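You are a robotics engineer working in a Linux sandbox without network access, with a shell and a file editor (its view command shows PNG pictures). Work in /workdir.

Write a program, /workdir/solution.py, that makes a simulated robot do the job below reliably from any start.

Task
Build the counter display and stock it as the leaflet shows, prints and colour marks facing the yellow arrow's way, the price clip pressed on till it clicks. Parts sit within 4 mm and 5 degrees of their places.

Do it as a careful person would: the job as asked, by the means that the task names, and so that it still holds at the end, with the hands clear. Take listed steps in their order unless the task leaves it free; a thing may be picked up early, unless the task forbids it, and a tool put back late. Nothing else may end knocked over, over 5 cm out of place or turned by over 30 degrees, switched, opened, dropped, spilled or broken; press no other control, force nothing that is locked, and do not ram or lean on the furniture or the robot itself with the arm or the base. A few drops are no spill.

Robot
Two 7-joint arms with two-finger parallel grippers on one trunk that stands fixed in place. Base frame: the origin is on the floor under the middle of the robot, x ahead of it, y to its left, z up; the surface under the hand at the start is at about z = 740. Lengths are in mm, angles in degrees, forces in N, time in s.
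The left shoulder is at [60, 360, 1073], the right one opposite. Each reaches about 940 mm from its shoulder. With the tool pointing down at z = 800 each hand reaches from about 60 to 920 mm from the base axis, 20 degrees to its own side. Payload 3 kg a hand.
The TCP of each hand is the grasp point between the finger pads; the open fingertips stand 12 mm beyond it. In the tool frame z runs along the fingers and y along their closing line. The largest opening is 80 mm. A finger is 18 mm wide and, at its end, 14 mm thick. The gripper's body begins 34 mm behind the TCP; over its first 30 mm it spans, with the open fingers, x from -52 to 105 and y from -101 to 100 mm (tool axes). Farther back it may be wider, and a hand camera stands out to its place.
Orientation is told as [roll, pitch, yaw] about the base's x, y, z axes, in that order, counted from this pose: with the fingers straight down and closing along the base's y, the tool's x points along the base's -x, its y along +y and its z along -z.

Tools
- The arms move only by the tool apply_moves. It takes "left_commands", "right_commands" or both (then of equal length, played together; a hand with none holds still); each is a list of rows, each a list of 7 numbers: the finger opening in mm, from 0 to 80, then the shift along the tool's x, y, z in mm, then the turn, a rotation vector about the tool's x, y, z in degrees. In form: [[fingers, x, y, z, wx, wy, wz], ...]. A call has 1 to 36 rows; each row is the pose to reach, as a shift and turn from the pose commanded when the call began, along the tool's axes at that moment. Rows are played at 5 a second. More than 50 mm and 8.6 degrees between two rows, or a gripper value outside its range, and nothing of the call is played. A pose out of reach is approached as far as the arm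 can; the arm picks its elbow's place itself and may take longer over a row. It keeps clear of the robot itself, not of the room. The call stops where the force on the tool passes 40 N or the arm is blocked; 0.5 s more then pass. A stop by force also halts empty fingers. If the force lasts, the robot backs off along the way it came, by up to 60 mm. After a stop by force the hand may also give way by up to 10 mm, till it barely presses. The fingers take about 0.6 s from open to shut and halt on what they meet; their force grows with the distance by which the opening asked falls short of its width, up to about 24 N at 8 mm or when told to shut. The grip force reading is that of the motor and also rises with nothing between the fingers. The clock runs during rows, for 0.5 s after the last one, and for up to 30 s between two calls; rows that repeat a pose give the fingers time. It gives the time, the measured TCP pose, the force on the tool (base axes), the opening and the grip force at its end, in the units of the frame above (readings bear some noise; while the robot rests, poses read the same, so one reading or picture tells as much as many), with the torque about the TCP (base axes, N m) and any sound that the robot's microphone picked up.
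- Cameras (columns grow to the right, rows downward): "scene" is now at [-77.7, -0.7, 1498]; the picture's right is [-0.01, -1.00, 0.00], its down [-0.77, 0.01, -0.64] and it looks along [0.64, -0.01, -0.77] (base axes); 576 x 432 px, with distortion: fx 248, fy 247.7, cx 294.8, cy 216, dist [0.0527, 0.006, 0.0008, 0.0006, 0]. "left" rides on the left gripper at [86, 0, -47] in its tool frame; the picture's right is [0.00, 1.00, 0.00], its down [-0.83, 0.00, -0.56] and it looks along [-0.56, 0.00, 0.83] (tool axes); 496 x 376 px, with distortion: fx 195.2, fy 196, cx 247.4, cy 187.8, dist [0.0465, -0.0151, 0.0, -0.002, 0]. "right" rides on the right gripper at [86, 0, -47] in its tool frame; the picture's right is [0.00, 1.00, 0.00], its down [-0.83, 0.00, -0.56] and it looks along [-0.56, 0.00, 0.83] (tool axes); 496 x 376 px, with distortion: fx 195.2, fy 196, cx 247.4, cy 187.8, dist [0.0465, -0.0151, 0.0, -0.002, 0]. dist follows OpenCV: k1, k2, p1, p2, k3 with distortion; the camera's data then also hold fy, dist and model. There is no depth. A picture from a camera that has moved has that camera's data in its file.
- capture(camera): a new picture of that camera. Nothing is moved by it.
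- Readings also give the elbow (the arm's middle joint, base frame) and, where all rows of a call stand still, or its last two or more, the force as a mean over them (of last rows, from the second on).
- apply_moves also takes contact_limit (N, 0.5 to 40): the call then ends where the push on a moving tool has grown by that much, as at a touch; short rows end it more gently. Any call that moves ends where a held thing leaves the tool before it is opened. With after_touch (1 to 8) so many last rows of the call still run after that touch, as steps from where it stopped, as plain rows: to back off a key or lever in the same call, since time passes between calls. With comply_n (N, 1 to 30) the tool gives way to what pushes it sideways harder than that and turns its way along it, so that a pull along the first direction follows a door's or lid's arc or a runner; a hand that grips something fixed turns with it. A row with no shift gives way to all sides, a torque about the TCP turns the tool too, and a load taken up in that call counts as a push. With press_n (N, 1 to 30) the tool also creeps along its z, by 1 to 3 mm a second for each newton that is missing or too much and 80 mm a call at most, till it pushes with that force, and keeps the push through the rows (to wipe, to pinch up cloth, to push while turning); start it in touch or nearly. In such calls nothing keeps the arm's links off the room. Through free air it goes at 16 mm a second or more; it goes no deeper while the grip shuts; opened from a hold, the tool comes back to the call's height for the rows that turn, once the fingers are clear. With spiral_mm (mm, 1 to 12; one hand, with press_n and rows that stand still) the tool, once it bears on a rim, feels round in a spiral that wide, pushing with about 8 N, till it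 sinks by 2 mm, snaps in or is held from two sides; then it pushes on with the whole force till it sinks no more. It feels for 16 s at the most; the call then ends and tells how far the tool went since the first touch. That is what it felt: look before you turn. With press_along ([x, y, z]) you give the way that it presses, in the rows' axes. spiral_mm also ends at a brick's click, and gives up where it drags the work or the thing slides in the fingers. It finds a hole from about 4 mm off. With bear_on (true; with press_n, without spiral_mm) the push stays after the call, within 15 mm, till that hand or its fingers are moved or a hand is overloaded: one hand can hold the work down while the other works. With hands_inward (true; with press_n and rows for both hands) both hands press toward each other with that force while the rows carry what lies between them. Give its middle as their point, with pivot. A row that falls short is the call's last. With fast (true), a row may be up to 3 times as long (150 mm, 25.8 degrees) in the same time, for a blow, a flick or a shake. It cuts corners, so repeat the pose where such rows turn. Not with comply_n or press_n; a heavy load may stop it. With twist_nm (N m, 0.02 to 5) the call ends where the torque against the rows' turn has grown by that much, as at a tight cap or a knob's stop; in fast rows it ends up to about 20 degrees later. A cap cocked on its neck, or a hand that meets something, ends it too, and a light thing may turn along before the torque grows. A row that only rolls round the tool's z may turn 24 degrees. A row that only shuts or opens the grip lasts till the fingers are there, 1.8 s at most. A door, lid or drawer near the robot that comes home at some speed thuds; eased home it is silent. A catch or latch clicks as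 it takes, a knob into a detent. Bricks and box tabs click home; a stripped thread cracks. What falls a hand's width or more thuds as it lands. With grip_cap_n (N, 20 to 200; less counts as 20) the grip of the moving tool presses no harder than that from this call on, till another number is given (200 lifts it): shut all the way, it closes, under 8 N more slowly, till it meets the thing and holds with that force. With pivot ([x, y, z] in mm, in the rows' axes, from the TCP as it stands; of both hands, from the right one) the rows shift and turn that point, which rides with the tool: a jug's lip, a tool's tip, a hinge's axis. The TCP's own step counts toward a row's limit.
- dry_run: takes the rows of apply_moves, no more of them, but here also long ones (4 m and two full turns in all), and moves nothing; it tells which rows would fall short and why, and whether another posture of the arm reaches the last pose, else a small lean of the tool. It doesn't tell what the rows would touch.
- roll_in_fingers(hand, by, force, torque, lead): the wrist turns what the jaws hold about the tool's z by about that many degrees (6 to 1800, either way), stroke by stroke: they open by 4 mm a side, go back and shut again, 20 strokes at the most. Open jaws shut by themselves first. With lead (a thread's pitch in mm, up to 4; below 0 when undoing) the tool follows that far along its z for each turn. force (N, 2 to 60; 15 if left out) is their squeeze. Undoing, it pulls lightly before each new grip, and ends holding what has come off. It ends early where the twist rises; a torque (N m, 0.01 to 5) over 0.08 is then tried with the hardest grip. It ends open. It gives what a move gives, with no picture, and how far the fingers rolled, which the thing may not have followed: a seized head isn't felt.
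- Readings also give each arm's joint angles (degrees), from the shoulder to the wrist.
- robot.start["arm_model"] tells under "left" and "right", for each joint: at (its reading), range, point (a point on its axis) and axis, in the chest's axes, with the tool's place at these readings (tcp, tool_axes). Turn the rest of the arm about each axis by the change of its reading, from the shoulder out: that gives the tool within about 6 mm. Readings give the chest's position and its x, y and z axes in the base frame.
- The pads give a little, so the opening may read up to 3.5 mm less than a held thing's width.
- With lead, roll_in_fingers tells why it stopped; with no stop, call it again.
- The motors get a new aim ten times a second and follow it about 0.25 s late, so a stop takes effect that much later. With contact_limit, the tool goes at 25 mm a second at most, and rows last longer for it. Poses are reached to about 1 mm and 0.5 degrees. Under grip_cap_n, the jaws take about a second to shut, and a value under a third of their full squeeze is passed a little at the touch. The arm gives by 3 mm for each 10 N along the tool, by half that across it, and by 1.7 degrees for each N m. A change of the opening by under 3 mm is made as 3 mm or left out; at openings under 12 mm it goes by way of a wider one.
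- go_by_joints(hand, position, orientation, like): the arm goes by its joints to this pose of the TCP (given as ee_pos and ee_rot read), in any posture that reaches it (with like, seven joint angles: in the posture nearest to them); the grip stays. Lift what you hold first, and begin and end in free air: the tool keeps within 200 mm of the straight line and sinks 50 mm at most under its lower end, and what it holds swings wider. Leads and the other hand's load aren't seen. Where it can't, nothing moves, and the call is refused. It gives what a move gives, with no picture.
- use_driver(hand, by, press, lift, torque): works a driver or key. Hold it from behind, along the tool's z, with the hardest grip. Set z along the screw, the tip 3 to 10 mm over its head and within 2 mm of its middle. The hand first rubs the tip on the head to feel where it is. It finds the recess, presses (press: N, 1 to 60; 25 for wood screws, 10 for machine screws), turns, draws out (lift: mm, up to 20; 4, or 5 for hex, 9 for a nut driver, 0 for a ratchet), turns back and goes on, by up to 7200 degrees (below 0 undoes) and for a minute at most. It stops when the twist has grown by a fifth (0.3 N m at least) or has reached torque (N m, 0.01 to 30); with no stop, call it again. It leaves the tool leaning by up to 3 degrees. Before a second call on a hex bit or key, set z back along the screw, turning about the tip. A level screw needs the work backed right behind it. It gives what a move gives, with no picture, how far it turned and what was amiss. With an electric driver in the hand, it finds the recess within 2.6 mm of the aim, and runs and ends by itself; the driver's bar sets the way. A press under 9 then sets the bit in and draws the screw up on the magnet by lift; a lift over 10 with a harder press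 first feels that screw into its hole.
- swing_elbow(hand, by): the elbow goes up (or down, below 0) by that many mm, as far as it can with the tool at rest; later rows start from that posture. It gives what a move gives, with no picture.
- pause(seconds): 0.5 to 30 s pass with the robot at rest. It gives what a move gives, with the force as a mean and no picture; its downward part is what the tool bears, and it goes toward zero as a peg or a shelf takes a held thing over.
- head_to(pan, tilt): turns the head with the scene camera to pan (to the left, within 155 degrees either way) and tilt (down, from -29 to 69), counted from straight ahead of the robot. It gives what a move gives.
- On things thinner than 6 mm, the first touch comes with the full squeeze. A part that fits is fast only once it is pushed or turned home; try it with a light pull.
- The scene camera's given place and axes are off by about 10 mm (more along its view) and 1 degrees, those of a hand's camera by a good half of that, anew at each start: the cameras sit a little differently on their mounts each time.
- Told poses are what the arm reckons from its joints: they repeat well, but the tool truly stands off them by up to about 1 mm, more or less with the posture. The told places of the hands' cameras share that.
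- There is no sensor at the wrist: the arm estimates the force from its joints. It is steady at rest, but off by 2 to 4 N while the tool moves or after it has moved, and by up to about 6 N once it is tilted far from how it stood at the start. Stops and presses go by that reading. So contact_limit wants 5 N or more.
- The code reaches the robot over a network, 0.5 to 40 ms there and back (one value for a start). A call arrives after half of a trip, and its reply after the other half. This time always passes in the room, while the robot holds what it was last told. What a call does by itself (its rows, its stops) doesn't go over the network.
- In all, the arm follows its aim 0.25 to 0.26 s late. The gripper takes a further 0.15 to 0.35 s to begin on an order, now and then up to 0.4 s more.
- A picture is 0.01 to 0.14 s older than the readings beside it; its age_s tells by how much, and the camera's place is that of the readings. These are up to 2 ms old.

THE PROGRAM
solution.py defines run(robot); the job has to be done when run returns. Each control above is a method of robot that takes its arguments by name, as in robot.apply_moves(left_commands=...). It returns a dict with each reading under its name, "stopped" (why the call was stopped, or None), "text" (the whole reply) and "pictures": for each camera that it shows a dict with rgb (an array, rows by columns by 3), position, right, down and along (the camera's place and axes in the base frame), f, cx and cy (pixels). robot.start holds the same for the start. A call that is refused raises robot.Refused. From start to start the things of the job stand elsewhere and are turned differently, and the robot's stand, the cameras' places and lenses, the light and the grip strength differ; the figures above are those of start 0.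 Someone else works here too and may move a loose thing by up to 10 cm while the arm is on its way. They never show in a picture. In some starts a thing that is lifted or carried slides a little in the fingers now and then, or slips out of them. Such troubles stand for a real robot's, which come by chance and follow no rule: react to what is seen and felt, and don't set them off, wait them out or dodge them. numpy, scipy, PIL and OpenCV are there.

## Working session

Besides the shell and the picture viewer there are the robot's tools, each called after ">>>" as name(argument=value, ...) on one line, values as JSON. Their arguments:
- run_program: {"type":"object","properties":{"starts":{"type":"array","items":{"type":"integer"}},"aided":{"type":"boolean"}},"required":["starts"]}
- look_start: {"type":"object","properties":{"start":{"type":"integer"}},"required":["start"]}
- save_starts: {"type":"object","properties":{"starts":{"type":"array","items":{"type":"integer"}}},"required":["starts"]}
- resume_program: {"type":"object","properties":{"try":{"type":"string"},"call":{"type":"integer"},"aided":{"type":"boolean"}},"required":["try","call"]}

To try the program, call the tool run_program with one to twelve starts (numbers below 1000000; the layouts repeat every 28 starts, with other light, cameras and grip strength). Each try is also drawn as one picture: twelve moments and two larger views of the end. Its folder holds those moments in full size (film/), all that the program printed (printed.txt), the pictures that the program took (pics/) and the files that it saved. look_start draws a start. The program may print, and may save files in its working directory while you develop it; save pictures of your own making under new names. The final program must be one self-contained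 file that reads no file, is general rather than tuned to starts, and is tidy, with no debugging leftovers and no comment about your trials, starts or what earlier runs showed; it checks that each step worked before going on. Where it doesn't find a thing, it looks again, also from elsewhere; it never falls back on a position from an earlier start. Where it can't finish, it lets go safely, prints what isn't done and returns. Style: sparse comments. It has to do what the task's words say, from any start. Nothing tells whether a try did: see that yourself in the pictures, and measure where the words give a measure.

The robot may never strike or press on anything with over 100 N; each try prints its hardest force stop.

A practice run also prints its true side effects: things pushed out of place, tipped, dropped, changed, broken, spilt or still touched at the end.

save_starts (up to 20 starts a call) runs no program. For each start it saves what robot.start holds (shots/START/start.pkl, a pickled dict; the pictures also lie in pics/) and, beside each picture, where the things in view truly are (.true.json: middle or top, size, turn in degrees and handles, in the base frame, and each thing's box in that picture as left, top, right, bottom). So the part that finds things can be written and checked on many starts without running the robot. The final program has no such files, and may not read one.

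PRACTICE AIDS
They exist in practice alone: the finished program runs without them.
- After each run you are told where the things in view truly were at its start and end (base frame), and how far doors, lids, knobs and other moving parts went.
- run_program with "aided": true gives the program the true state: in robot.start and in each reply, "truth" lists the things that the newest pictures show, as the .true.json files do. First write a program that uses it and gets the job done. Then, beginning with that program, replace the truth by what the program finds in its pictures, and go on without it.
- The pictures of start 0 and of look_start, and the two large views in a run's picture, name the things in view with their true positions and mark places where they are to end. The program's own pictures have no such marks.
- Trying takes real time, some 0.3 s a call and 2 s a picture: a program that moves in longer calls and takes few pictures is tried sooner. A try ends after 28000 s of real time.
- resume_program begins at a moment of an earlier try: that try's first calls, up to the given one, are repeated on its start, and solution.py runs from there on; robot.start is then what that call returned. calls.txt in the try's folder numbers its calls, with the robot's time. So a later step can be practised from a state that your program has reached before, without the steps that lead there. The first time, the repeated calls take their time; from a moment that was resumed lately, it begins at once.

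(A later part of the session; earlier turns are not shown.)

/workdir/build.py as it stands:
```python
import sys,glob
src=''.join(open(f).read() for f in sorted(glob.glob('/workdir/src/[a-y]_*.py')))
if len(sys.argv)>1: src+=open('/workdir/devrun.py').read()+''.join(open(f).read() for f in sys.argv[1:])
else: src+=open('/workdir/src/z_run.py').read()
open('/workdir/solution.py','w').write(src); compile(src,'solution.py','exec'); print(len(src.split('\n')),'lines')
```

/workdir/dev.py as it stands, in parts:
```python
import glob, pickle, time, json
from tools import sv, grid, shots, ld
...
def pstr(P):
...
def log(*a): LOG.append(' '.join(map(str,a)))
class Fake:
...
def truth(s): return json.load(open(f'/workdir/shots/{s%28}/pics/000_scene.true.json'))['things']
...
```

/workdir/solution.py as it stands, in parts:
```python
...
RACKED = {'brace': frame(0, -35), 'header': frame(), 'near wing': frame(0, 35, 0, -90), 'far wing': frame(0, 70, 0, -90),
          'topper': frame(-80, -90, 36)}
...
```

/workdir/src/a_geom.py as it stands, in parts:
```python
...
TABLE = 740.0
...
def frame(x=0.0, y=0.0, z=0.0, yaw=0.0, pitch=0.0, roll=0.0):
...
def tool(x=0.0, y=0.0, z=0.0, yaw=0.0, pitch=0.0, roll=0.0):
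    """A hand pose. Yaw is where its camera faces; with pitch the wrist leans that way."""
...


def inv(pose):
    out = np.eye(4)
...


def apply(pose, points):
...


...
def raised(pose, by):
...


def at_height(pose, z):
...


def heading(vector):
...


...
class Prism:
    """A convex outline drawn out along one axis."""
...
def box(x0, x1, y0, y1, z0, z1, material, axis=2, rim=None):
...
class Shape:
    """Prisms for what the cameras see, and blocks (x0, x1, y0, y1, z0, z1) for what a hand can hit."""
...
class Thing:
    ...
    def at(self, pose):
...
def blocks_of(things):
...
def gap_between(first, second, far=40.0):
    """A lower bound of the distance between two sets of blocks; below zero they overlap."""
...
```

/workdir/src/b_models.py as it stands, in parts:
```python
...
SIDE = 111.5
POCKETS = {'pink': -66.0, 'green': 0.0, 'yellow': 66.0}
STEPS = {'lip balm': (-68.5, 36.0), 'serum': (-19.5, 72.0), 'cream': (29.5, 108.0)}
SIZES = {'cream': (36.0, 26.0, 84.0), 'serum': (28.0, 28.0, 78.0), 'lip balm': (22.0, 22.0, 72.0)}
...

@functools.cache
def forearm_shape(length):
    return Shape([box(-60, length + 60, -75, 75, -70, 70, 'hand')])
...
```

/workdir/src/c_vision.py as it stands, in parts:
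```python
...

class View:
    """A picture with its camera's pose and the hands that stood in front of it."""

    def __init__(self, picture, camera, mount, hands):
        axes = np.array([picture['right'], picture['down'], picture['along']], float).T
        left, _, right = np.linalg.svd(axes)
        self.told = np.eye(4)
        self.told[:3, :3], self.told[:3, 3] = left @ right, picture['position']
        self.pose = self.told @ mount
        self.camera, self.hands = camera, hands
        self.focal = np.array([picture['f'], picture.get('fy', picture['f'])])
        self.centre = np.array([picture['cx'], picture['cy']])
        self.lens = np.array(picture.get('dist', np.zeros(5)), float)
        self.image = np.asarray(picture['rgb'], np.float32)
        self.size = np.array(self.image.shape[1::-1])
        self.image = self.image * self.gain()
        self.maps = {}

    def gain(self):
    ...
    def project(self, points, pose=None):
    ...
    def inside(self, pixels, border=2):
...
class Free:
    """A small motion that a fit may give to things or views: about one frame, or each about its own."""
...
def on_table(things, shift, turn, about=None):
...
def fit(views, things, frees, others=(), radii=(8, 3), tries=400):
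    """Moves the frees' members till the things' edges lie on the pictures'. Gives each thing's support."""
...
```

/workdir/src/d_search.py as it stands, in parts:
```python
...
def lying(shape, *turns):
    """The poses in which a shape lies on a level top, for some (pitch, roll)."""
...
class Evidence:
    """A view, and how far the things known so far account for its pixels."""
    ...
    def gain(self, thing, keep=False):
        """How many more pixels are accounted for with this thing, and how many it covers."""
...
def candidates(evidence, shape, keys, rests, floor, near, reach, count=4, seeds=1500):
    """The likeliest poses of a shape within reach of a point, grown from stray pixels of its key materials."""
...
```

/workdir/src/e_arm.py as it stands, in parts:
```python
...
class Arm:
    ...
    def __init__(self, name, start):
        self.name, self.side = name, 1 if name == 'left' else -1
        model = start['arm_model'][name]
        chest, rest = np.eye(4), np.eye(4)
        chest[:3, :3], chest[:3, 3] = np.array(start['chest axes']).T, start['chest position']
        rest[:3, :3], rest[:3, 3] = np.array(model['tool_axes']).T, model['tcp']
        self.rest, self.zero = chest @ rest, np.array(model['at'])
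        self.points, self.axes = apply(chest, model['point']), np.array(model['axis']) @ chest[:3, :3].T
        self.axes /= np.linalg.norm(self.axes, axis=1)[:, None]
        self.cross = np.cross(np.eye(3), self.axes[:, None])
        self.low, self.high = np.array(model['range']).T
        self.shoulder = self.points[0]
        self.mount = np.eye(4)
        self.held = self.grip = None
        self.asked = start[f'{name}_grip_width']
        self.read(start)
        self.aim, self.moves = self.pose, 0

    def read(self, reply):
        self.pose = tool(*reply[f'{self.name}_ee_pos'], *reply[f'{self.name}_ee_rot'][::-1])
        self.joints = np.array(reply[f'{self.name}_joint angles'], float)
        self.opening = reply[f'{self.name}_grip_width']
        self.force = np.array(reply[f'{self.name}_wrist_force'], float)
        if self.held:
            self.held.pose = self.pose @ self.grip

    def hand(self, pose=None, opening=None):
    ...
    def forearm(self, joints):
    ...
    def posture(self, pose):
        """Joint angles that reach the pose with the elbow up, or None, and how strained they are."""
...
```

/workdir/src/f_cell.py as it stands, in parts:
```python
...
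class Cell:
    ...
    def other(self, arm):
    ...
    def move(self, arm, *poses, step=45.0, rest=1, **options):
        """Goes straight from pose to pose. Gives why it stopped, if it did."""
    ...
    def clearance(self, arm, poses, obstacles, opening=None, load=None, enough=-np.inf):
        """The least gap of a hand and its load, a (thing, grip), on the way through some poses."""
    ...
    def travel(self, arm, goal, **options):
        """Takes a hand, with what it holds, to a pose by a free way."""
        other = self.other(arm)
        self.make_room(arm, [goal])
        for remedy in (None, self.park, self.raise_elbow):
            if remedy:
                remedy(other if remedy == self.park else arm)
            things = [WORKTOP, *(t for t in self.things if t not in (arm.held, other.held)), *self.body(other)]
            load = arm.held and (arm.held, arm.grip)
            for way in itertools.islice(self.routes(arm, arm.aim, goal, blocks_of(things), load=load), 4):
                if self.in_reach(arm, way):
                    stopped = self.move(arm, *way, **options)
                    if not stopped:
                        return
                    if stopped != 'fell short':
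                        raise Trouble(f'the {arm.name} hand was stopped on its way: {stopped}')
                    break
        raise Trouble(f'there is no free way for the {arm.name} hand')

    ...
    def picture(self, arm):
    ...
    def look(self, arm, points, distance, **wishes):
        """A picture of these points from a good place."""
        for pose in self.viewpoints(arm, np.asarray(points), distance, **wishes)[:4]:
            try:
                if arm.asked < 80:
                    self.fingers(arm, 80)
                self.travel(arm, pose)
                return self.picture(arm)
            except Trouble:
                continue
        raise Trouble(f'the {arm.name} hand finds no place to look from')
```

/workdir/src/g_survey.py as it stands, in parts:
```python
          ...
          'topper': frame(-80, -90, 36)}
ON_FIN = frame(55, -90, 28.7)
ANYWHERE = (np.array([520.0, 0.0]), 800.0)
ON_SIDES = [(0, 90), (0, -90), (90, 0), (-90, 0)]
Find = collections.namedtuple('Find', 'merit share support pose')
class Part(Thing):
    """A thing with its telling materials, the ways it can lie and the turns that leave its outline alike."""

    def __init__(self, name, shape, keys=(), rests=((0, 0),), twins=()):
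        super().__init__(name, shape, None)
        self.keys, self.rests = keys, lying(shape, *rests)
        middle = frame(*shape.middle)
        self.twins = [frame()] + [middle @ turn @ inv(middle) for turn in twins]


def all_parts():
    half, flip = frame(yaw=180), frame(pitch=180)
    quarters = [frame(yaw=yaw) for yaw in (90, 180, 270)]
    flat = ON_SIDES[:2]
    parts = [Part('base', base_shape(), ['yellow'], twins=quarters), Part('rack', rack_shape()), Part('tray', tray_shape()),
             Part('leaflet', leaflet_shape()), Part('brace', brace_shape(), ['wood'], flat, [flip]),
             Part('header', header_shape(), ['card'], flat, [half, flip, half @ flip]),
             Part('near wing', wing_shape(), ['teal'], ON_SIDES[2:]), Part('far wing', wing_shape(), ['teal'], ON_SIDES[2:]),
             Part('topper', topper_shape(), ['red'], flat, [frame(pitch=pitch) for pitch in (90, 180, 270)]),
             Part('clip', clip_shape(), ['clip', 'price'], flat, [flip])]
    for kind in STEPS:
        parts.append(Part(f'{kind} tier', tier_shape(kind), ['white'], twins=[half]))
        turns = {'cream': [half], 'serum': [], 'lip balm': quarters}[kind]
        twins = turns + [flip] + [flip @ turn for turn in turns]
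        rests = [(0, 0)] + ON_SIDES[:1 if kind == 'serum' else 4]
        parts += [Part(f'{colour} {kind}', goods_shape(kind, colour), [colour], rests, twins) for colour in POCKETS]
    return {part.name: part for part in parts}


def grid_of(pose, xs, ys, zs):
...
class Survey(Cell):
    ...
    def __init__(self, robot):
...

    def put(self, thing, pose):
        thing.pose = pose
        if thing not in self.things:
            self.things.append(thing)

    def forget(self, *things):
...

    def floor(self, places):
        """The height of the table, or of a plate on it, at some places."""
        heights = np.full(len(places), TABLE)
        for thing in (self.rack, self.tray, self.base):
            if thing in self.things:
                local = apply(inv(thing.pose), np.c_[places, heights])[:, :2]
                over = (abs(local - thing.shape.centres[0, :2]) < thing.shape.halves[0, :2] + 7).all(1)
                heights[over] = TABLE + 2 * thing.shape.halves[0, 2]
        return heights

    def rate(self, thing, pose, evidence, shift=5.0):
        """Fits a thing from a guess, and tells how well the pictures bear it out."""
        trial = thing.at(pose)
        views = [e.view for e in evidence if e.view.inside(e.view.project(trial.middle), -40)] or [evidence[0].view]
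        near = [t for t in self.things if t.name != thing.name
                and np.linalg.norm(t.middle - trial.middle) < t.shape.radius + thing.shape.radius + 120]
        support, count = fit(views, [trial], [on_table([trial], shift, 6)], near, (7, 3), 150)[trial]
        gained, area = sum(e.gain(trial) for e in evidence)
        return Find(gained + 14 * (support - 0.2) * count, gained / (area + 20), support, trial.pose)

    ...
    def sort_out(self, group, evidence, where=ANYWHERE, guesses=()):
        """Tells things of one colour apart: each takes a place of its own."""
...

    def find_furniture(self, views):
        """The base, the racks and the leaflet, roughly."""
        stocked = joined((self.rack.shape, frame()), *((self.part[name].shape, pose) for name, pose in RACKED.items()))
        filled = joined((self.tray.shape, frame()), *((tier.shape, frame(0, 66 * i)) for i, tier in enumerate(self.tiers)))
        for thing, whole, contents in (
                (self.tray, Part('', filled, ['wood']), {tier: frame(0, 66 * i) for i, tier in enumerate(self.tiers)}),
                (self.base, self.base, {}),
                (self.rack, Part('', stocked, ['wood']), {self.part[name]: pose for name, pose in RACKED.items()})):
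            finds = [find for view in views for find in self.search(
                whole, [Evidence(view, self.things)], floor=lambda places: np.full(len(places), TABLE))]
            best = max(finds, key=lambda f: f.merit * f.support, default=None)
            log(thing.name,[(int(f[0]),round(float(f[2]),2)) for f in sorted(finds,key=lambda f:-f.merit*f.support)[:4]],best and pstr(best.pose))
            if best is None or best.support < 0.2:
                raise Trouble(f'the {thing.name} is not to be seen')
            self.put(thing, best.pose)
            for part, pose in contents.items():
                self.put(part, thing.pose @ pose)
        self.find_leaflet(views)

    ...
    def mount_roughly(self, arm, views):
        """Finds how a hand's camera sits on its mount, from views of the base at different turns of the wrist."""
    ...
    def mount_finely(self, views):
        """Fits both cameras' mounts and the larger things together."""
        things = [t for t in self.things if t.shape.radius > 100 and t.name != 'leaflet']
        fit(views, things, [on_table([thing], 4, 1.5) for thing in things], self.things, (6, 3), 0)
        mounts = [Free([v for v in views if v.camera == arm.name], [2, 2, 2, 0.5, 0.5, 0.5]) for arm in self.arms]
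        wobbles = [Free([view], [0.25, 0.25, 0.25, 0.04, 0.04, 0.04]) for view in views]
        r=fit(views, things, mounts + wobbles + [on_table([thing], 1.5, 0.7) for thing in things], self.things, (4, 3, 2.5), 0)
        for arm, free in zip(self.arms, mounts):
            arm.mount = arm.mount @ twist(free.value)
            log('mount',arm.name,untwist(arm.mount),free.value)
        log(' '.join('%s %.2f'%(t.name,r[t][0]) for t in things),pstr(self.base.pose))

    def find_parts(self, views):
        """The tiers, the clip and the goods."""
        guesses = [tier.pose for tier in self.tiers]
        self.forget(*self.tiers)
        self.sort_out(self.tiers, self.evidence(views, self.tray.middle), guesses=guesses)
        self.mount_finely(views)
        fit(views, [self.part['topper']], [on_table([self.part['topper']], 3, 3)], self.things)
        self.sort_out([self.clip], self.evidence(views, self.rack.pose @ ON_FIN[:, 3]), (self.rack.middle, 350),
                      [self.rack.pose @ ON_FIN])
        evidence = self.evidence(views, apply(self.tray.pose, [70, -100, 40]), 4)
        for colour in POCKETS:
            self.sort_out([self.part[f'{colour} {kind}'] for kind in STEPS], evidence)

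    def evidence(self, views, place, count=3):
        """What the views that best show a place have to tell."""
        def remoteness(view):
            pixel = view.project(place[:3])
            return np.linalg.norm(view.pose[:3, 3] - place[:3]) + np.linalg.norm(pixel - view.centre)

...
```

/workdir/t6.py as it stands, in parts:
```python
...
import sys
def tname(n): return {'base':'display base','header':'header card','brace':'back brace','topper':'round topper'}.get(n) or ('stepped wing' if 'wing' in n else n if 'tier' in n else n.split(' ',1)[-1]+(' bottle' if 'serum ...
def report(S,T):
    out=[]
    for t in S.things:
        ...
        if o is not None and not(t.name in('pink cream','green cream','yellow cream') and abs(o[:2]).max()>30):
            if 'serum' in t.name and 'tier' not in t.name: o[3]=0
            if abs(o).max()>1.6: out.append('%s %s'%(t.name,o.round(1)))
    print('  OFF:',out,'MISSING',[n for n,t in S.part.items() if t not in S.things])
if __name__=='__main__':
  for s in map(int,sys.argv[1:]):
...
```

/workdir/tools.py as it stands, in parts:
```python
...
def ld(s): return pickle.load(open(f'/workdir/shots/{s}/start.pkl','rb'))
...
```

```bash
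cd /workdir; python - <<'E'
g=open('/workdir/src/g_survey.py').read()
i=g.index("    def rate("); j=g.index("    def find_furniture")
g=g[:i]+'''    def rate(self, thing, pose, evidence, rough=True):
        """Fits a thing from a guess, and tells how well the pictures bear it out."""
        trial = thing.at(pose)
        views = [e.view for e in evidence if e.view.inside(e.view.project(trial.middle), -40)] or [evidence[0].view]
        near = [t for t in self.things if t is not thing
                and np.linalg.norm(t.middle - trial.middle) < t.shape.radius + thing.shape.radius + 120]
        if rough:
            fit(views, [trial], [on_table([trial], 6, 7)], near, (8, 3), 200)
        support, count = fit(views, [trial], [on_table([trial], 1, 1)], near, (2.5,), 0)[trial]
        gained, area = sum(e.gain(trial) for e in evidence)
        return Find(max(gained + 14 * (support - 0.2) * count, 0) * support, gained / (area + 20), support, trial.pose)

    def turnings(self, thing, pose, evidence):
        """How well each way round fits a thing in this place, the best first."""
        poses = [pose @ twin for twin in thing.twins]
        poses = [p for p in poses if any(abs(p[2, :3] - rest[2, :3]).max() < 0.1 for rest in thing.rests)] or [pose]
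        return sorted((self.rate(thing, p, evidence, False) for p in poses), key=lambda find: -find.merit)

    def search(self, thing, evidence, where=ANYWHERE, guesses=(), floor=None):
        """The likeliest pose of a thing."""
        poses = [*guesses, *candidates(evidence, thing.shape, thing.keys, thing.rests, floor or self.floor, *where, 5)]
        finds = sorted((self.rate(thing, pose, evidence) for pose in poses), key=lambda find: -find.merit)
        finds = [turned for find in finds[:2] for turned in self.turnings(thing, find.pose, evidence)]
        log('  search',thing.name,sorted([(int(f.merit),round(float(f.support),2)) for f in finds])[::-1][:4])
        return max(finds, key=lambda find: find.merit, default=Find(0, 0, 0, None))

    def find(self, thing, evidence, where=ANYWHERE, guesses=()):
        found = self.search(thing, evidence, where, guesses)
        if found.support < 0.3 or found.share < 0.1:
            return False
        log('  found',thing.name,'%.0f %.2f %.2f'%found[:3],pstr(found.pose))
        self.put(thing, found.pose)
        for e in evidence:
            e.gain(thing, keep=True)
        return True

    def tell_apart(self, tiers, views):
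        """Tiers differ only by their pockets: gives each of their places to the kind that fits it best."""
        places = [tier.pose for tier in tiers]
        self.forget(*tiers)
        best = {}
        for i, place in enumerate(places):
            evidence = self.evidence(views, place[:3, 3], 2)
            best.update({(tier, i): self.turnings(tier, place, evidence)[0] for tier in tiers})
            log('  kinds',[int(best[t,i].merit) for t in tiers])
        order = max(itertools.permutations(range(len(tiers))),
                    key=lambda order: sum(best[pair].merit for pair in zip(tiers, order)))
        for pair in zip(tiers, order):
            self.put(pair[0], best[pair].pose)

'''+g[j:]
g=g.replace('''            finds = [find for view in views for find in self.search(
                whole, [Evidence(view, self.things)], floor=lambda places: np.full(len(places), TABLE))]
            best = max(finds, key=lambda f: f.merit * f.support, default=None)
            log(thing.name,[(int(f[0]),round(float(f[2]),2)) for f in sorted(finds,key=lambda f:-f.merit*f.support)[:4]],best and pstr(best.pose))
            if best is None or best.support < 0.2:''','''            best = max((self.search(whole, [Evidence(view, self.things)], floor=lambda xy: np.full(len(xy), TABLE))
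                        for view in views), key=lambda find: find.merit)
            if best.support < 0.2:''')
i=g.index("        self.sort_out(self.tiers"); j=g.index("    def evidence(")
g=g[:i]+'''        evidence = self.evidence(views, self.tray.middle)
        found = [tier for tier in self.tiers if self.find(tier, evidence, guesses=guesses)]
        self.mount_finely(views)
        self.tell_apart(found, views)
        fit(views, [self.part['topper']], [on_table([self.part['topper']], 3, 3)], self.things)
        on_fin = self.rack.pose @ ON_FIN
        self.find(self.clip, self.evidence(views, on_fin[:3, 3]), (self.rack.middle, 350), [on_fin])
        evidence = self.evidence(views, apply(self.tray.pose, [70, -100, 40]))
        for kind, colour in itertools.product(('cream', 'serum', 'lip balm'), POCKETS):
            self.find(self.part[f'{colour} {kind}'], evidence)

'''+g[j:]
g=g.replace("place[:3]","place")
open('/workdir/src/g_survey.py','w').write(g)
d=open('/workdir/dev.py').read()
d=d.replace("import glob,","import warnings; warnings.filterwarnings('ignore','Gimbal')\nimport glob,")
open('/workdir/dev.py','w').write(d)
E
sed -i "s/if 'serum' in t.name and 'tier' not in t.name: o\[3\]=0/if ('serum' in t.name and 'tier' not in t.name) or t.pose[2,2]<.5: o[3]=0/" t6.py
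python t6.py 3 6 10 17 > /tmp/o.txt; grep -v 'found\|mount\|leaflet' /tmp/o.txt | awk '/^[0-9]/{n++} n==2||!/search/' | cut -c1-170
```

```text
3 4.9 19.1
tray 0.71 base 0.54 rack 0.66 brace 0.49 header 0.60 near wing 0.47 far wing 0.64 cream tier 0.79 lip balm tier 0.75 serum tier 0.78 (431.9 20.4 740.0 | yaw -89.56 p 0.00
  kinds [9070, 6044, 6366]
  kinds [4957, 8421, 6705]
  kinds [5044, 6408, 7129]
  OFF: [] MISSING []
6 4.7 17.8
  search  [(2101, 0.35), (641, 0.2)]
  search  [(2006, 0.32), (1095, 0.25)]
  search base [(1126, 0.21), (1106, 0.21), (963, 0.2), (955, 0.2)]
  search base [(1882, 0.29), (1863, 0.29), (1582, 0.27), (1575, 0.27)]
  search  [(0, 0.07), (0, 0.05)]
  search  [(1494, 0.41), (95, 0.12)]
  search cream tier [(9571, 0.74), (9570, 0.74), (5732, 0.6), (5729, 0.6)]
  search lip balm tier [(7781, 0.69), (7615, 0.67), (4705, 0.57), (2829, 0.41)]
  search serum tier [(6056, 0.59), (6052, 0.59), (3357, 0.47), (3357, 0.47)]
tray 0.64 base 0.46 rack 0.51 brace 0.35 header 0.50 near wing 0.34 far wing 0.52 cream tier 0.74 lip balm tier 0.79 serum tier 0.65 (552.0 60.8 740.0 | yaw -7.81 p 0.00 
  kinds [8106, 5413, 5606]
  kinds [5085, 6713, 7419]
  kinds [3901, 6404, 5066]
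  search clip [(1859, 0.5), (35, 0.05), (24, 0.04)]
  search pink cream [(2621, 0.54), (2588, 0.52), (2583, 0.52), (2580, 0.53)]
  search green cream [(2338, 0.67), (2307, 0.67), (646, 0.37), (642, 0.37)]
  search yellow cream [(1221, 0.52), (1217, 0.52), (190, 0.23), (188, 0.23)]
  search pink serum [(1300, 0.62), (1290, 0.62)]
  search green serum [(1391, 0.67), (1327, 0.66)]
  search yellow serum [(15, 0.12), (13, 0.11)]
  search pink lip balm [(1273, 0.68), (1265, 0.69), (653, 0.51), (644, 0.5)]
  search green lip balm [(1193, 0.69), (1176, 0.69), (622, 0.51), (569, 0.49)]
  search yellow lip balm [(1076, 0.5), (1076, 0.5), (582, 0.37), (579, 0.37)]
  OFF: ['pink cream [-2.   0.2  0.   0. ]', 'pink lip balm [-1.8  0.2  0.   1.1]', 'yellow lip balm [-1.3  0.8  0.  -2.3]'] MISSING ['yellow serum']
10 4.9 18.2
tray 0.67 base 0.50 rack 0.65 brace 0.42 header 0.68 near wing 0.50 far wing 0.66 cream tier 0.79 lip balm tier 0.75 serum tier 0.80 (401.1 140.0 740.0 | yaw -89.88 p 0.0
  kinds [8652, 5701, 5937]
  kinds [5139, 8548, 6790]
  kinds [5035, 6567, 7140]
  OFF: ['brace [-1.5 -2.   0.   0.2]', 'yellow lip balm [ 0.5  0.2  0.  -2.4]'] MISSING ['yellow serum']
17 4.9 19.3
tray 0.68 base 0.51 rack 0.62 brace 0.23 header 0.65 near wing 0.48 far wing 0.65 cream tier 0.79 lip balm tier 0.76 serum tier 0.80 (513.7 35.2 740.0 | yaw -87.95 p 0.00
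  kinds [8792, 5709, 6021]
  kinds [4413, 7495, 5828]
  kinds [4640, 6034, 6603]
  OFF: ['brace [-1.7  6.8  0.  -4. ]', 'topper [-0.2  4.1  0.  -6.6]', 'yellow lip balm [ 1.   0.2  0.  -2. ]'] MISSING ['yellow serum']
```

```bash
cd /workdir; python - <<'E'
g=open('/workdir/src/g_survey.py').read()
g=g.replace("ANYWHERE =","HOLES = [(x, -70) for x in (-99, -33, 33, 99)] + [(x, -128) for x in (-112, -56, 0, 56, 112)]\nANYWHERE =")
g=g.replace('''        self.keys, self.rests = keys, lying(shape, *rests)
''','''        self.keys, self.rests = keys, lying(shape, *rests)
        self.host = self.play = None
''').replace('''    def __init__(self, name, shape, keys=(), rests=((0, 0),), twins=()):''','''    def __init__(self, name, shape, keys=(), rests=((0, 0),), twins=()):''')
g=g.replace('''

def all_parts():''','''
    def freedom(self, scale=1.0):
        """How it may have moved: within its play where something holds it, else along the top it stands on."""
        return Free([self], np.multiply(self.play, scale)) if self.host else on_table([self], 2 * scale, 1.5 * scale)


def all_parts():''')
g=g.replace('''    def put(self, thing, pose):
        thing.pose = pose
''','''    def put(self, thing, pose, host=None, play=None):
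        thing.pose, thing.host, thing.play = pose, host, play
''')
g=g.replace('''            for part, pose in contents.items():
                self.put(part, thing.pose @ pose)
''','''            for part, pose in contents.items():
                self.put(part, thing.pose @ pose, *((thing, IN_RACK[part.name]) if thing is self.rack else ()))
''')
g=g.replace("ON_FIN =","""IN_RACK = {'brace': (2, 0.5, 0, 1, 0, 0.3), 'header': (2, 0.5, 0, 1, 0, 0.3), 'near wing': (0.5, 2, 0, 0, 1, 0.3),
           'far wing': (0.5, 2, 0, 0, 1, 0.3), 'topper': (2, 0.7, 0.4, 1.5, 1.5, 1), 'clip': (3, 0.5, 0.4, 1.5, 0, 0.4)}
ON_FIN =""")
g=g.replace('''        fit(views, things, [on_table([thing], 4, 1.5) for thing in things], self.things, (6, 3), 0)
''','''        for thing in (self.rack, self.tray):
            group = self.with_contents(thing)
            fit(views, group, [on_table(group, 7, 1.5)], self.things, (12, 4))
''').replace("mounts + wobbles + [on_table([thing], 1.5, 0.7) for thing in things]","mounts + wobbles + self.freedoms(things)")
g=g.replace("things = [t for t in self.things if t.shape.radius > 100 and t.name != 'leaflet']","things = [t for t in self.things if t.name != 'leaflet']")
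g=g.replace("        fit(views, [self.part['topper']], [on_table([self.part['topper']], 3, 3)], self.things)\n","")
g=g.replace('''        self.find(self.clip, self.evidence(views, on_fin[:3, 3]), (self.rack.middle, 350), [on_fin])
''','''        self.find(self.clip, self.evidence(views, on_fin[:3, 3]), (self.rack.middle, 350), [on_fin])
        if self.clip in self.things and self.clip.pose[2, 2] > 0.9:
            self.put(self.clip, self.clip.pose, self.rack, IN_RACK['clip'])
''')
g=g.replace('''        for kind, colour in itertools.product(('cream', 'serum', 'lip balm'), POCKETS):
            self.find(self.part[f'{colour} {kind}'], evidence)
''','''        goods = [self.part[f'{colour} {kind}'] for kind in ('cream', 'serum', 'lip balm') for colour in POCKETS]
        for thing in goods * 2:
            if thing not in self.things:
                holes = [thing.at(self.tray.pose @ frame(x, y)) for x, y in HOLES]
                hole = max(holes, key=lambda trial: sum(e.gain(trial)[0] for e in evidence))
                self.find(thing, evidence, guesses=[hole.pose])
''')
g=g.replace('''    def floor(self''','''    def with_contents(self, thing):
        return [thing] + [t for t in self.things if t.host is thing]

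    def freedoms(self, things, scale=1.0):
        """Each thing may move in its own way, and with what holds it."""
        hosts = {t.host or t for t in things}
        return ([on_table(self.with_contents(host), 2 * scale, scale) for host in self.things if host in hosts]
                + [thing.freedom(scale) for thing in things if thing.host])

    def floor(self''')
g+='''
    def survey(self):
        for arm in self.arms:
            self.move(arm, at_height(arm.aim, max(arm.aim[2, 3], 1125)))
        views = []
        for arm in self.arms:
            self.travel(arm, tool(455, 230 * arm.side, 1120, 0, 14))
            views.append(self.picture(arm))
        self.overviews = views[:]
        self.find_furniture(views)
        self.put(Part('goods', Shape([box(-150, 330, -260, 170, 0, 95, 'white')])), self.tray.pose)
        unknown = self.things[-1]
        for arm in self.arms:
            ahead = heading(self.base.middle - arm.shoulder)
            near = [self.look(arm, grid_of(self.base.pose, (-110, 0, 110), (-100, 0, 100), [38]), 230,
                              azimuth=ahead + turn * arm.side, dip=dip) for turn, dip in ((60, 62), (-30, 75), (-120, 62))]
            views += near
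            if arm is self.left:
                cards = np.vstack([grid_of(self.rack.pose, (-120, 0, 120), [y], [z])
                                   for y, z in ((-170, 0), (-125, 1), (-60, 1), (-35, 56), (0, 100))])
                views += [self.look(arm, cards, 230, azimuth=heading(self.rack.pose[:, 0]) + turn, dip=dip)
                          for turn, dip in ((60, 55), (0, 75))]
            else:
                for xs, ys, azimuth, dip in (((-120, 120), (0, 132), 0, 75), ((-120, 250), (-200, 0), 0, 70),
                                             ((0, 250), (-200, 100), 80, 60)):
                    views.append(self.look(arm, grid_of(self.tray.pose, xs, ys, [100]), 220, azimuth=azimuth, dip=dip))
            self.forget(unknown)
            self.mount_roughly(arm, near)
            self.put(unknown, unknown.pose)
        self.forget(unknown)
        for view in views:
            view.pose = view.told @ (self.left if view.camera == 'left' else self.right).mount
        self.find_parts(views)
'''
open('/workdir/src/g_survey.py','w').write(g)
f=open('/workdir/src/f_cell.py').read()
f=f.replace('''        other = self.other(arm)
        return View(picture, arm.name, arm.mount, [arm.hand(), other.hand(), other.forearm(other.joints)])
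''','''        other = self.other(arm)
        arm.settle(camera_pose(picture) @ inv(arm.camera))
        return View(picture, arm.name, arm.mount, [arm.hand(), other.hand(), other.forearm(other.joints)])
''')
f=f.replace("                self.travel(arm, pose)\n                return self.picture(arm)","                self.travel(arm, pose, rest=2)\n                return self.picture(arm)")
open('/workdir/src/f_cell.py','w').write(f)
c=open('/workdir/src/c_vision.py').read()
c=c.replace('''        axes = np.array([picture['right'], picture['down'], picture['along']], float).T
        left, _, right = np.linalg.svd(axes)
        self.told = np.eye(4)
        self.told[:3, :3], self.told[:3, 3] = left @ right, picture['position']
''','''        self.told = camera_pose(picture)
''').replace('''class View:''','''def camera_pose(picture):
    left, _, right = np.linalg.svd(np.array([picture['right'], picture['down'], picture['along']], float).T)
    pose = np.eye(4)
    pose[:3, :3], pose[:3, 3] = left @ right, picture['position']
    return pose


class View:''').replace("        self.maps = {}\n","")
open('/workdir/src/c_vision.py','w').write(c)
e=open('/workdir/src/e_arm.py').read()
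e=e.replace("        self.aim, self.moves = self.pose, 0\n","        self.aim, self.moves = self.pose, 0\n        self.camera = inv(self.pose) @ camera_pose(start['pictures'][name])\n")
e=e.replace("        self.pose = tool(*reply[f'{self.name}_ee_pos'], *reply[f'{self.name}_ee_rot'][::-1])\n","        self.settle(tool(*reply[f'{self.name}_ee_pos'], *reply[f'{self.name}_ee_rot'][::-1]))\n")
e=e.replace('''        if self.held:
            self.held.pose = self.pose @ self.grip
''','''
    def settle(self, pose):
        self.pose = pose
        if self.held:
            self.held.pose = pose @ self.grip
''')
open('/workdir/src/e_arm.py','w').write(e)
E
python t6.py 3 6 10 17 > /tmp/o.txt; grep  'OFF\|^[0-9]\|^tray' /tmp/o.txt | cut -c1-250
```

```text
3 4.9 19.0
tray 0.71 base 0.54 rack 0.66 brace 0.53 header 0.62 near wing 0.47 far wing 0.65 topper 0.65 cream tier 0.79 lip balm tier 0.75 serum tier 0.78 (431.9 20.4 740.0 | yaw -89.55 p 0.00 r 0.00)
  OFF: [] MISSING []
6 4.5 18.5
tray 0.64 base 0.46 rack 0.52 brace 0.37 header 0.51 near wing 0.34 far wing 0.53 topper 0.60 cream tier 0.74 lip balm tier 0.79 serum tier 0.65 (552.0 60.8 740.0 | yaw -7.79 p 0.00 r 0.00)
  OFF: ['pink cream [-1.9  0.2  0.   0. ]', 'pink lip balm [-1.7  0.1  0.   1.1]', 'yellow lip balm [-1.1  0.8  0.  -2.1]'] MISSING []
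10 5.2 19.8
tray 0.67 base 0.50 rack 0.67 brace 0.45 header 0.69 near wing 0.50 far wing 0.67 topper 0.58 cream tier 0.79 lip balm tier 0.75 serum tier 0.80 (401.2 140.0 740.0 | yaw -89.94 p 0.00 r 0.00)
  OFF: [] MISSING []
17 5.1 21.8
tray 0.68 base 0.51 rack 0.68 brace 0.45 header 0.65 near wing 0.48 far wing 0.65 topper 0.62 cream tier 0.79 lip balm tier 0.76 serum tier 0.80 (513.7 35.2 740.0 | yaw -87.96 p 0.00 r 0.00)
  OFF: ['green lip balm [0.4 0.1 0.  1.8]', 'yellow lip balm [ 0.9  0.2  0.  -1.7]'] MISSING []
```

```bash
cd /workdir
cat > src/h_plan.py <<'E'


# ---------------------------------------------------------------- choosing how to hold things

Grasp = collections.namedtuple('Grasp', 'pose width opening cost')
Plan = collections.namedtuple('Plan', 'cost arm grasp pick place')
LEANS = (0, 15, -15, 30, -30, 45, -45)


def from_above(places, yaws, width, opening, leans=LEANS, cost=0.0):
    return [Grasp(tool(x, y, z, yaw, lean), width, opening, cost + extra + (lean / 32) ** 2)
            for x, y, z, extra in places for yaw in yaws for lean in leans]


@functools.cache
def grasps_of(name):
    """Ways to hold a part, in its own frame."""
    if name.endswith('wing'):
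        return from_above([(0, 63.5, 187, 0), (0, 63.5, 195, 1)], (90, -90), 4, 15)
    if name in ('header', 'brace'):
        top = 100 if name == 'header' else 56
        return from_above([(x, 0, top - z, (x / 50) ** 2 + 2 / z) for x in (0, -20, 20, -40, 40, -60, 55) for z in (8, 2)],
                          (0, 180), 4, 22)
    if name == 'topper':
        return from_above([(0, -3.9, 19, 0)], (0, 180), 3, 22)
    if name == 'clip':
        upright = from_above([(x, 0, -2, abs(x) / 12) for x in (0, -15, 15, -30, 30, -45, 45)], (0, 180), 9, 24)
        return upright
    if name.endswith('tier'):
        across = from_above([(x, 0, 22, (x / 35) ** 2) for x in (0, -20, 20, -40, 40)], (0, 180), 46, 52, LEANS[:5])
        web = from_above([(x, 0, 24, 0) for x in (-33, 33)], (90, -90), 28, 38, (0, 8, -8), 20)
        return across + (web if name.startswith('cream') else [])
    width, depth, height = SIZES[name.split(' ', 1)[1]]
    sides = [(90, width), (-90, width), (0, depth), (180, depth)] if 'serum' not in name else [(0, 17.8)]
    return [Grasp(tool(0, 0, height - 11, yaw, lean) @ frame(0, 0, -back), size, size + 14, (lean / 32) ** 2 + back / 6)
            for yaw, size in sides for lean in LEANS + (55, -55) for back in ((0, 6) if abs(lean) > 20 else (0,))]


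def lying_grasps(face_up):
    """Ways to hold the price clip by its width, from its front or from its back."""
    side = frame(0, 9, -12, roll=90) if face_up else frame(0, 10.3, -7.5, roll=-90)
    if face_up:
        side = frame(0, -9.3, -12, roll=90)
    width = 24 if face_up else 15
    return [Grasp(side @ tool(x, 0, 0, yaw, lean), width, width + 7, (lean / 30) ** 2 - abs(x) / 30)
            for x in (-46, 46, -35, 35, -20, 20) for yaw in (0, 180) for lean in LEANS[:5]]


def spins_of(thing):
    return [frame(yaw=yaw) for yaw in range(0, 360, 30)] if thing.name.endswith('serum') else [frame()]


class Planner(Survey):
    """Chooses hands and grasps that are free and in reach at both ends of a move."""

    def access(self, arm, pose, opening, obstacles, level=True):
        """The cost of coming straight down to a hand pose; infinite if that can't be done."""
        if pose[2, 2] > -0.55 or (level and abs(pose[2, 1]) > 0.2):
            return np.inf
        gap = self.clearance(arm, [pose], obstacles, opening)
        if gap < 1.2:
            return np.inf
        strain = max(arm.posture(pose)[1], arm.posture(raised(pose, 55))[1])
        if strain > 4 or self.clearance(arm, [pose, raised(pose, 55)], obstacles, opening, enough=1.2) < 1.2:
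            return np.inf
        return strain + 3 / gap

    def options(self, thing, pose, pairs, without=()):
        """For each (arm, grasp) that can hold the thing in this pose: the cost, and the pose with its best spin."""
        obstacles = self.obstacles(thing, *without)
        out = {}
        for number, (arm, grasp) in pairs.items():
            cost, best = min(((self.access(arm, pose @ spin @ grasp.pose, grasp.opening, obstacles), pose @ spin)
                              for spin in spins_of(thing)), key=lambda option: option[0])
            if cost < np.inf:
                out[number] = cost, best
        return out

    def pairs(self, thing, grasps=None):
        own = Thing('', thing.shape, frame())
        grasps = [g for g in grasps or grasps_of(thing.name)
                  if gap_between(blocks_of([Thing('', palm_shape(), g.pose)]), blocks_of([own])) > 2]
        return dict(enumerate(itertools.product(self.arms, grasps)))

    def plans(self, thing, goal, grasps=None, start=None):
        """Ways to take a thing straight to a goal, the best first."""
        pairs = self.pairs(thing, grasps)
        picks = self.options(thing, thing.pose if start is None else start, pairs)
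        places = self.options(thing, goal, {n: pairs[n] for n in picks})
        return sorted((Plan(picks[n][0] + places[n][0] + pairs[n][1].cost, *pairs[n], picks[n][1], places[n][1])
                       for n in places), key=lambda plan: plan.cost)
E
python - <<'E'
b=open('/workdir/src/b_models.py').read()
i=b.index('@functools.cache\ndef hand_shape')
b=b[:i]+'''PALM = [(-23, 23, -102, 102, -70, -34), (-28, 28, -99, 99, -125, -70), (-53, -23, -18, 18, -84, -44),
        (-50, 50, -50, 50, -190, -110), (-62, 62, -100, 100, -150, -118), (-70, 70, -70, 70, -290, -190),
        (23, 80, -7, 7, -100, -68), (70, 114, -19, 19, -86, -47)]


@functools.cache
def palm_shape():
    return Shape([box(*b, 'hand') for b in PALM])


@functools.cache
def hand_shape(opening):
    """A hand with its wrist and camera, in the tool's frame."""
    parts, blocks = palm_shape().prisms[:6], PALM[:]
    y = opening / 2
    for s in (-1, 1):
        parts += [box(-9, 9, s * y, s * (y + 14), -7, 12, 'hand'),
                  Prism([(s * (y + a), z) for a, z in ((6, -7), (15, -7), (27, -34), (12, -34))], 0, -11, 11, 'hand')]
        blocks += [(-9, 9, s * y, s * (y + 14), -5, 12), (-10, 10, s * y, s * (y + 17), -13, -5),
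                   (-11, 11, s * (y + 5), s * (y + 22), -23, -13), (-11, 11, s * (y + 5), s * (y + 27), -34, -23)]
    return Shape(parts, blocks)
'''
open('/workdir/src/b_models.py','w').write(b)
E
cat > t7.py <<'E'
# offline feasibility over all layouts, from truth
from dev import *
import sys
def world(s):
    S=Planner(Fake(ld(s))); T=truth(s); by=lambda n:[t for t in T if t['name']==n]
    tp=lambda t,z:frame(*t['centre'][:2],z,t['yaw'])
    S.put(S.base,tp(by('display base')[0],740)); S.put(S.rack,tp(by('header card')[0],749))
    for n,p in RACKED.items(): S.put(S.part[n],S.rack.pose@p,S.rack)
    S.put(S.tray,tp(by('lip balm tier')[0],749)@frame(0,-66)); S.put(S.part['leaflet'],S.tray.pose@frame(70,215 if s!=6 else 280,-9))
    for t in S.tiers: S.put(t,tp(by(t.name)[0],749))
    for n,h in zip(['green cream','yellow cream','green serum','pink cream','green lip balm','yellow serum','pink lip balm','pink serum','yellow lip balm'],HOLES): S.put(S.part[n],S.tray.pose@frame(*h))
    S.put(S.clip,S.rack.pose@ON_FIN,S.rack)
    return S
def desc(P):
    if not P: return '--'
    p=P[0]; return '%s%.0f'%(p.arm.name[0],p.cost)
if __name__=='__main__':
  for s in map(int,sys.argv[1:]) if sys.argv[1:] else range(28):
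    S=world(s); B=S.base.pose; out=[]; t0=time.time()
    def do(n,g):
        P=S.plans(S.part[n],g); out.append(desc(P)); S.put(S.part[n],g)
    h=S.part['header']; H=h.pose; res=[]
    for d in (-60,-80,-100):
        a=desc(S.plans(h,H@frame(d))); h.pose=H@frame(d); res.append(a+'/'+desc(S.plans(S.clip,B@frame(0,-108.6,39)))); h.pose=H
    S.put(S.clip,B@frame(0,-108.6,39))
    W=B@frame(0,11.9,3)
    do('near wing',W@frame(-SIDE)); do('far wing',W@frame(SIDE))
    h.pose=H@frame(100); out.append('h'+desc(S.plans(h,H))); do('brace',W@frame(0,82.5,40)); out.append('|')
    for k,(y,z) in STEPS.items():
        if k=='cream': t=S.part['cream tier']; out.append('w'+desc(S.plans(t,S.tray.pose@frame(0,66,0,0 if s!=10 else 180)))); t.pose=S.tray.pose@frame(0,66)
        do(k+' tier',W@frame(0,y,z))
    for k in ('cream','serum','lip balm'):
        out.append('|')
        for c,x in POCKETS.items(): do(c+' '+k,S.part[k+' tier'].pose@frame(x,0,6))
    out.append('|'); do('header',W@frame(0,63.5,146)); do('topper',h.pose@frame(75,0,99))
    print(s,' '.join(res),'|',' '.join(out),'%.0fs'%(time.time()-t0),flush=True)
E
python t7.py
```

```text
0 r1/l5 r1/r4 r1/r1 | l1 l0 hl1 l5 | -- r1 wr21 r1 | l1 l0 l1 | l1 l1 l1 | l2 l2 l2 | l0 r1 14s
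1 r1/l5 r1/l4 r1/r1 | l1 l0 hr1 l5 | -- r1 wl21 r1 | l1 l0 l1 | l1 l1 l0 | l2 l2 l2 | l1 r1 16s
2 l4/l6 l5/l5 l6/l3 | l1 l0 hl1 l6 | -- r1 wl21 r1 | l1 l1 l1 | l1 l1 l1 | l4 r3 l2 | l1 r1 16s
3 r1/l5 r1/l4 r1/r1 | l1 l0 hr1 r6 | -- r1 wl21 l1 | l1 l0 l1 | l1 l1 l1 | l2 l2 l2 | l1 r1 16s
4 r3/l5 r3/l4 r3/l1 | l1 l0 hl1 l5 | -- r1 wr21 r1 | l1 l0 l1 | l1 l1 l1 | l2 l2 l1 | l0 r1 15s
5 l1/l5 l1/l3 l1/l1 | l1 l0 hl1 l4 | -- r1 wr21 r1 | r1 r0 r1 | r1 r1 l1 | l1 l1 r2 | l1 r1 17s
6 l1/l5 l2/l4 l2/l4 | l1 l0 hl1 l4 | -- r0 wr21 r1 | r1 l0 l1 | l1 l1 l0 | l2 l2 l2 | l0 -- 15s
7 r3/l6 r3/r4 r3/r1 | l2 l1 hl1 r6 | -- r1 wl21 l1 | l1 l1 l1 | l2 l1 l1 | -- l4 l2 | l1 r2 17s
8 r2/l5 r2/l4 r2/r1 | l1 l0 hl1 l4 | -- r1 wr21 r1 | r1 l0 l1 | l1 l1 l0 | l2 l1 r5 | l0 r1 15s
9 r1/r5 r1/r4 r1/r1 | r3 l1 hr1 r4 | -- r1 wl21 l1 | l1 l1 l1 | l1 l1 l1 | l2 l2 l1 | r1 r1 15s
10 r3/l6 r3/l6 r3/l5 | l1 l1 hl2 -- | -- r1 wl21 r1 | l1 l1 l1 | l2 l1 l1 | l5 r3 l2 | l1 r1 15s
11 r1/l5 r1/l4 r1/l1 | r1 r0 hr1 r6 | -- r1 wr21 r1 | r2 l0 l1 | l1 l1 l1 | l2 l2 -- | r0 r1 15s
12 r2/l5 r2/l4 r2/r1 | l1 l0 hl1 l5 | -- r1 wr21 r1 | l1 l0 l1 | l1 l1 l0 | l2 l2 l1 | l0 r1 14s
13 l2/l5 r2/l3 r2/l1 | l1 l0 hl1 l4 | -- r1 wr21 r1 | r1 l0 l1 | l1 l1 l0 | l2 l1 l4 | l0 r1 15s
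14 r3/l7 r3/l5 r3/r1 | l1 l1 hl1 r4 | -- r1 wl21 r1 | l1 l1 l1 | l2 r1 r2 | l2 -- l4 | l1 r1 15s
15 r1/r5 r1/r4 r1/r1 | l4 l1 hl1 r4 | -- r1 wl21 r1 | l1 l1 l1 | l1 l1 l1 | l2 l2 l1 | l1 r1 16s
16 r2/l5 r2/l4 r1/r1 | l1 l0 hl1 l5 | -- r1 wl21 r1 | l1 l0 l1 | l1 l1 l1 | l2 l2 l1 | l0 r1 16s
17 r1/l5 r1/l4 r1/r1 | l1 l0 hl1 l5 | -- r1 wl21 r1 | l1 l0 l1 | l1 l1 l0 | l2 l2 l1 | l0 r1 17s
18 r1/l5 r1/l4 r1/l1 | r1 l1 hr1 r4 | -- r1 wr21 r1 | r1 l0 l1 | l1 l1 l0 | l2 l2 l3 | l1 r2 16s
19 l2/l5 l3/l4 l3/l2 | l1 l0 hl1 l5 | -- r1 wl21 r1 | l1 l1 l1 | l1 l1 l1 | l3 r2 l2 | l0 l1 15s
20 r1/r5 r1/r4 r1/r1 | l1 l0 hr1 r6 | -- r1 wl21 l1 | l1 l0 l1 | l1 l1 l1 | l2 l2 l2 | l1 r1 16s
21 r2/l5 r2/r4 r2/r1 | l1 l0 hl1 r6 | -- r1 wl21 r1 | l1 l1 l1 | l1 l1 l1 | l4 l3 l2 | l1 r1 15s
22 l1/l5 l1/l3 l1/l1 | l2 l0 hl1 l4 | -- r1 wr21 r1 | r1 r0 l1 | l1 l1 l1 | l2 r1 l1 | l0 -- 14s
23 r2/r5 r2/r4 r2/r1 | l1 l1 hl2 r4 | -- r1 wl21 l1 | l0 r1 l1 | l2 r2 r2 | l2 l2 l3 | l1 r1 15s
24 r1/-- r1/-- r1/r1 | r1 l0 hr1 r4 | -- r1 wr21 r1 | r2 l0 l1 | l2 r2 l2 | l2 l2 -- | l1 r1 15s
25 r1/l5 r1/r4 r1/r1 | l1 l0 hr1 r6 | -- r1 wl21 r1 | l1 l0 l1 | l1 l1 l0 | l2 l2 l2 | l1 r1 16s
26 l1/l5 l1/l3 l1/l1 | l1 l0 hl1 l4 | -- r1 wr21 r1 | l1 l0 l1 | l1 r1 l1 | l1 l1 l1 | l0 l1 14s
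27 r1/l5 r1/l4 r1/r1 | l2 l1 hl1 r4 | -- r1 wr21 r1 | l1 l0 l1 | l1 l1 l0 | l2 l2 l1 | l1 r3 13s
```

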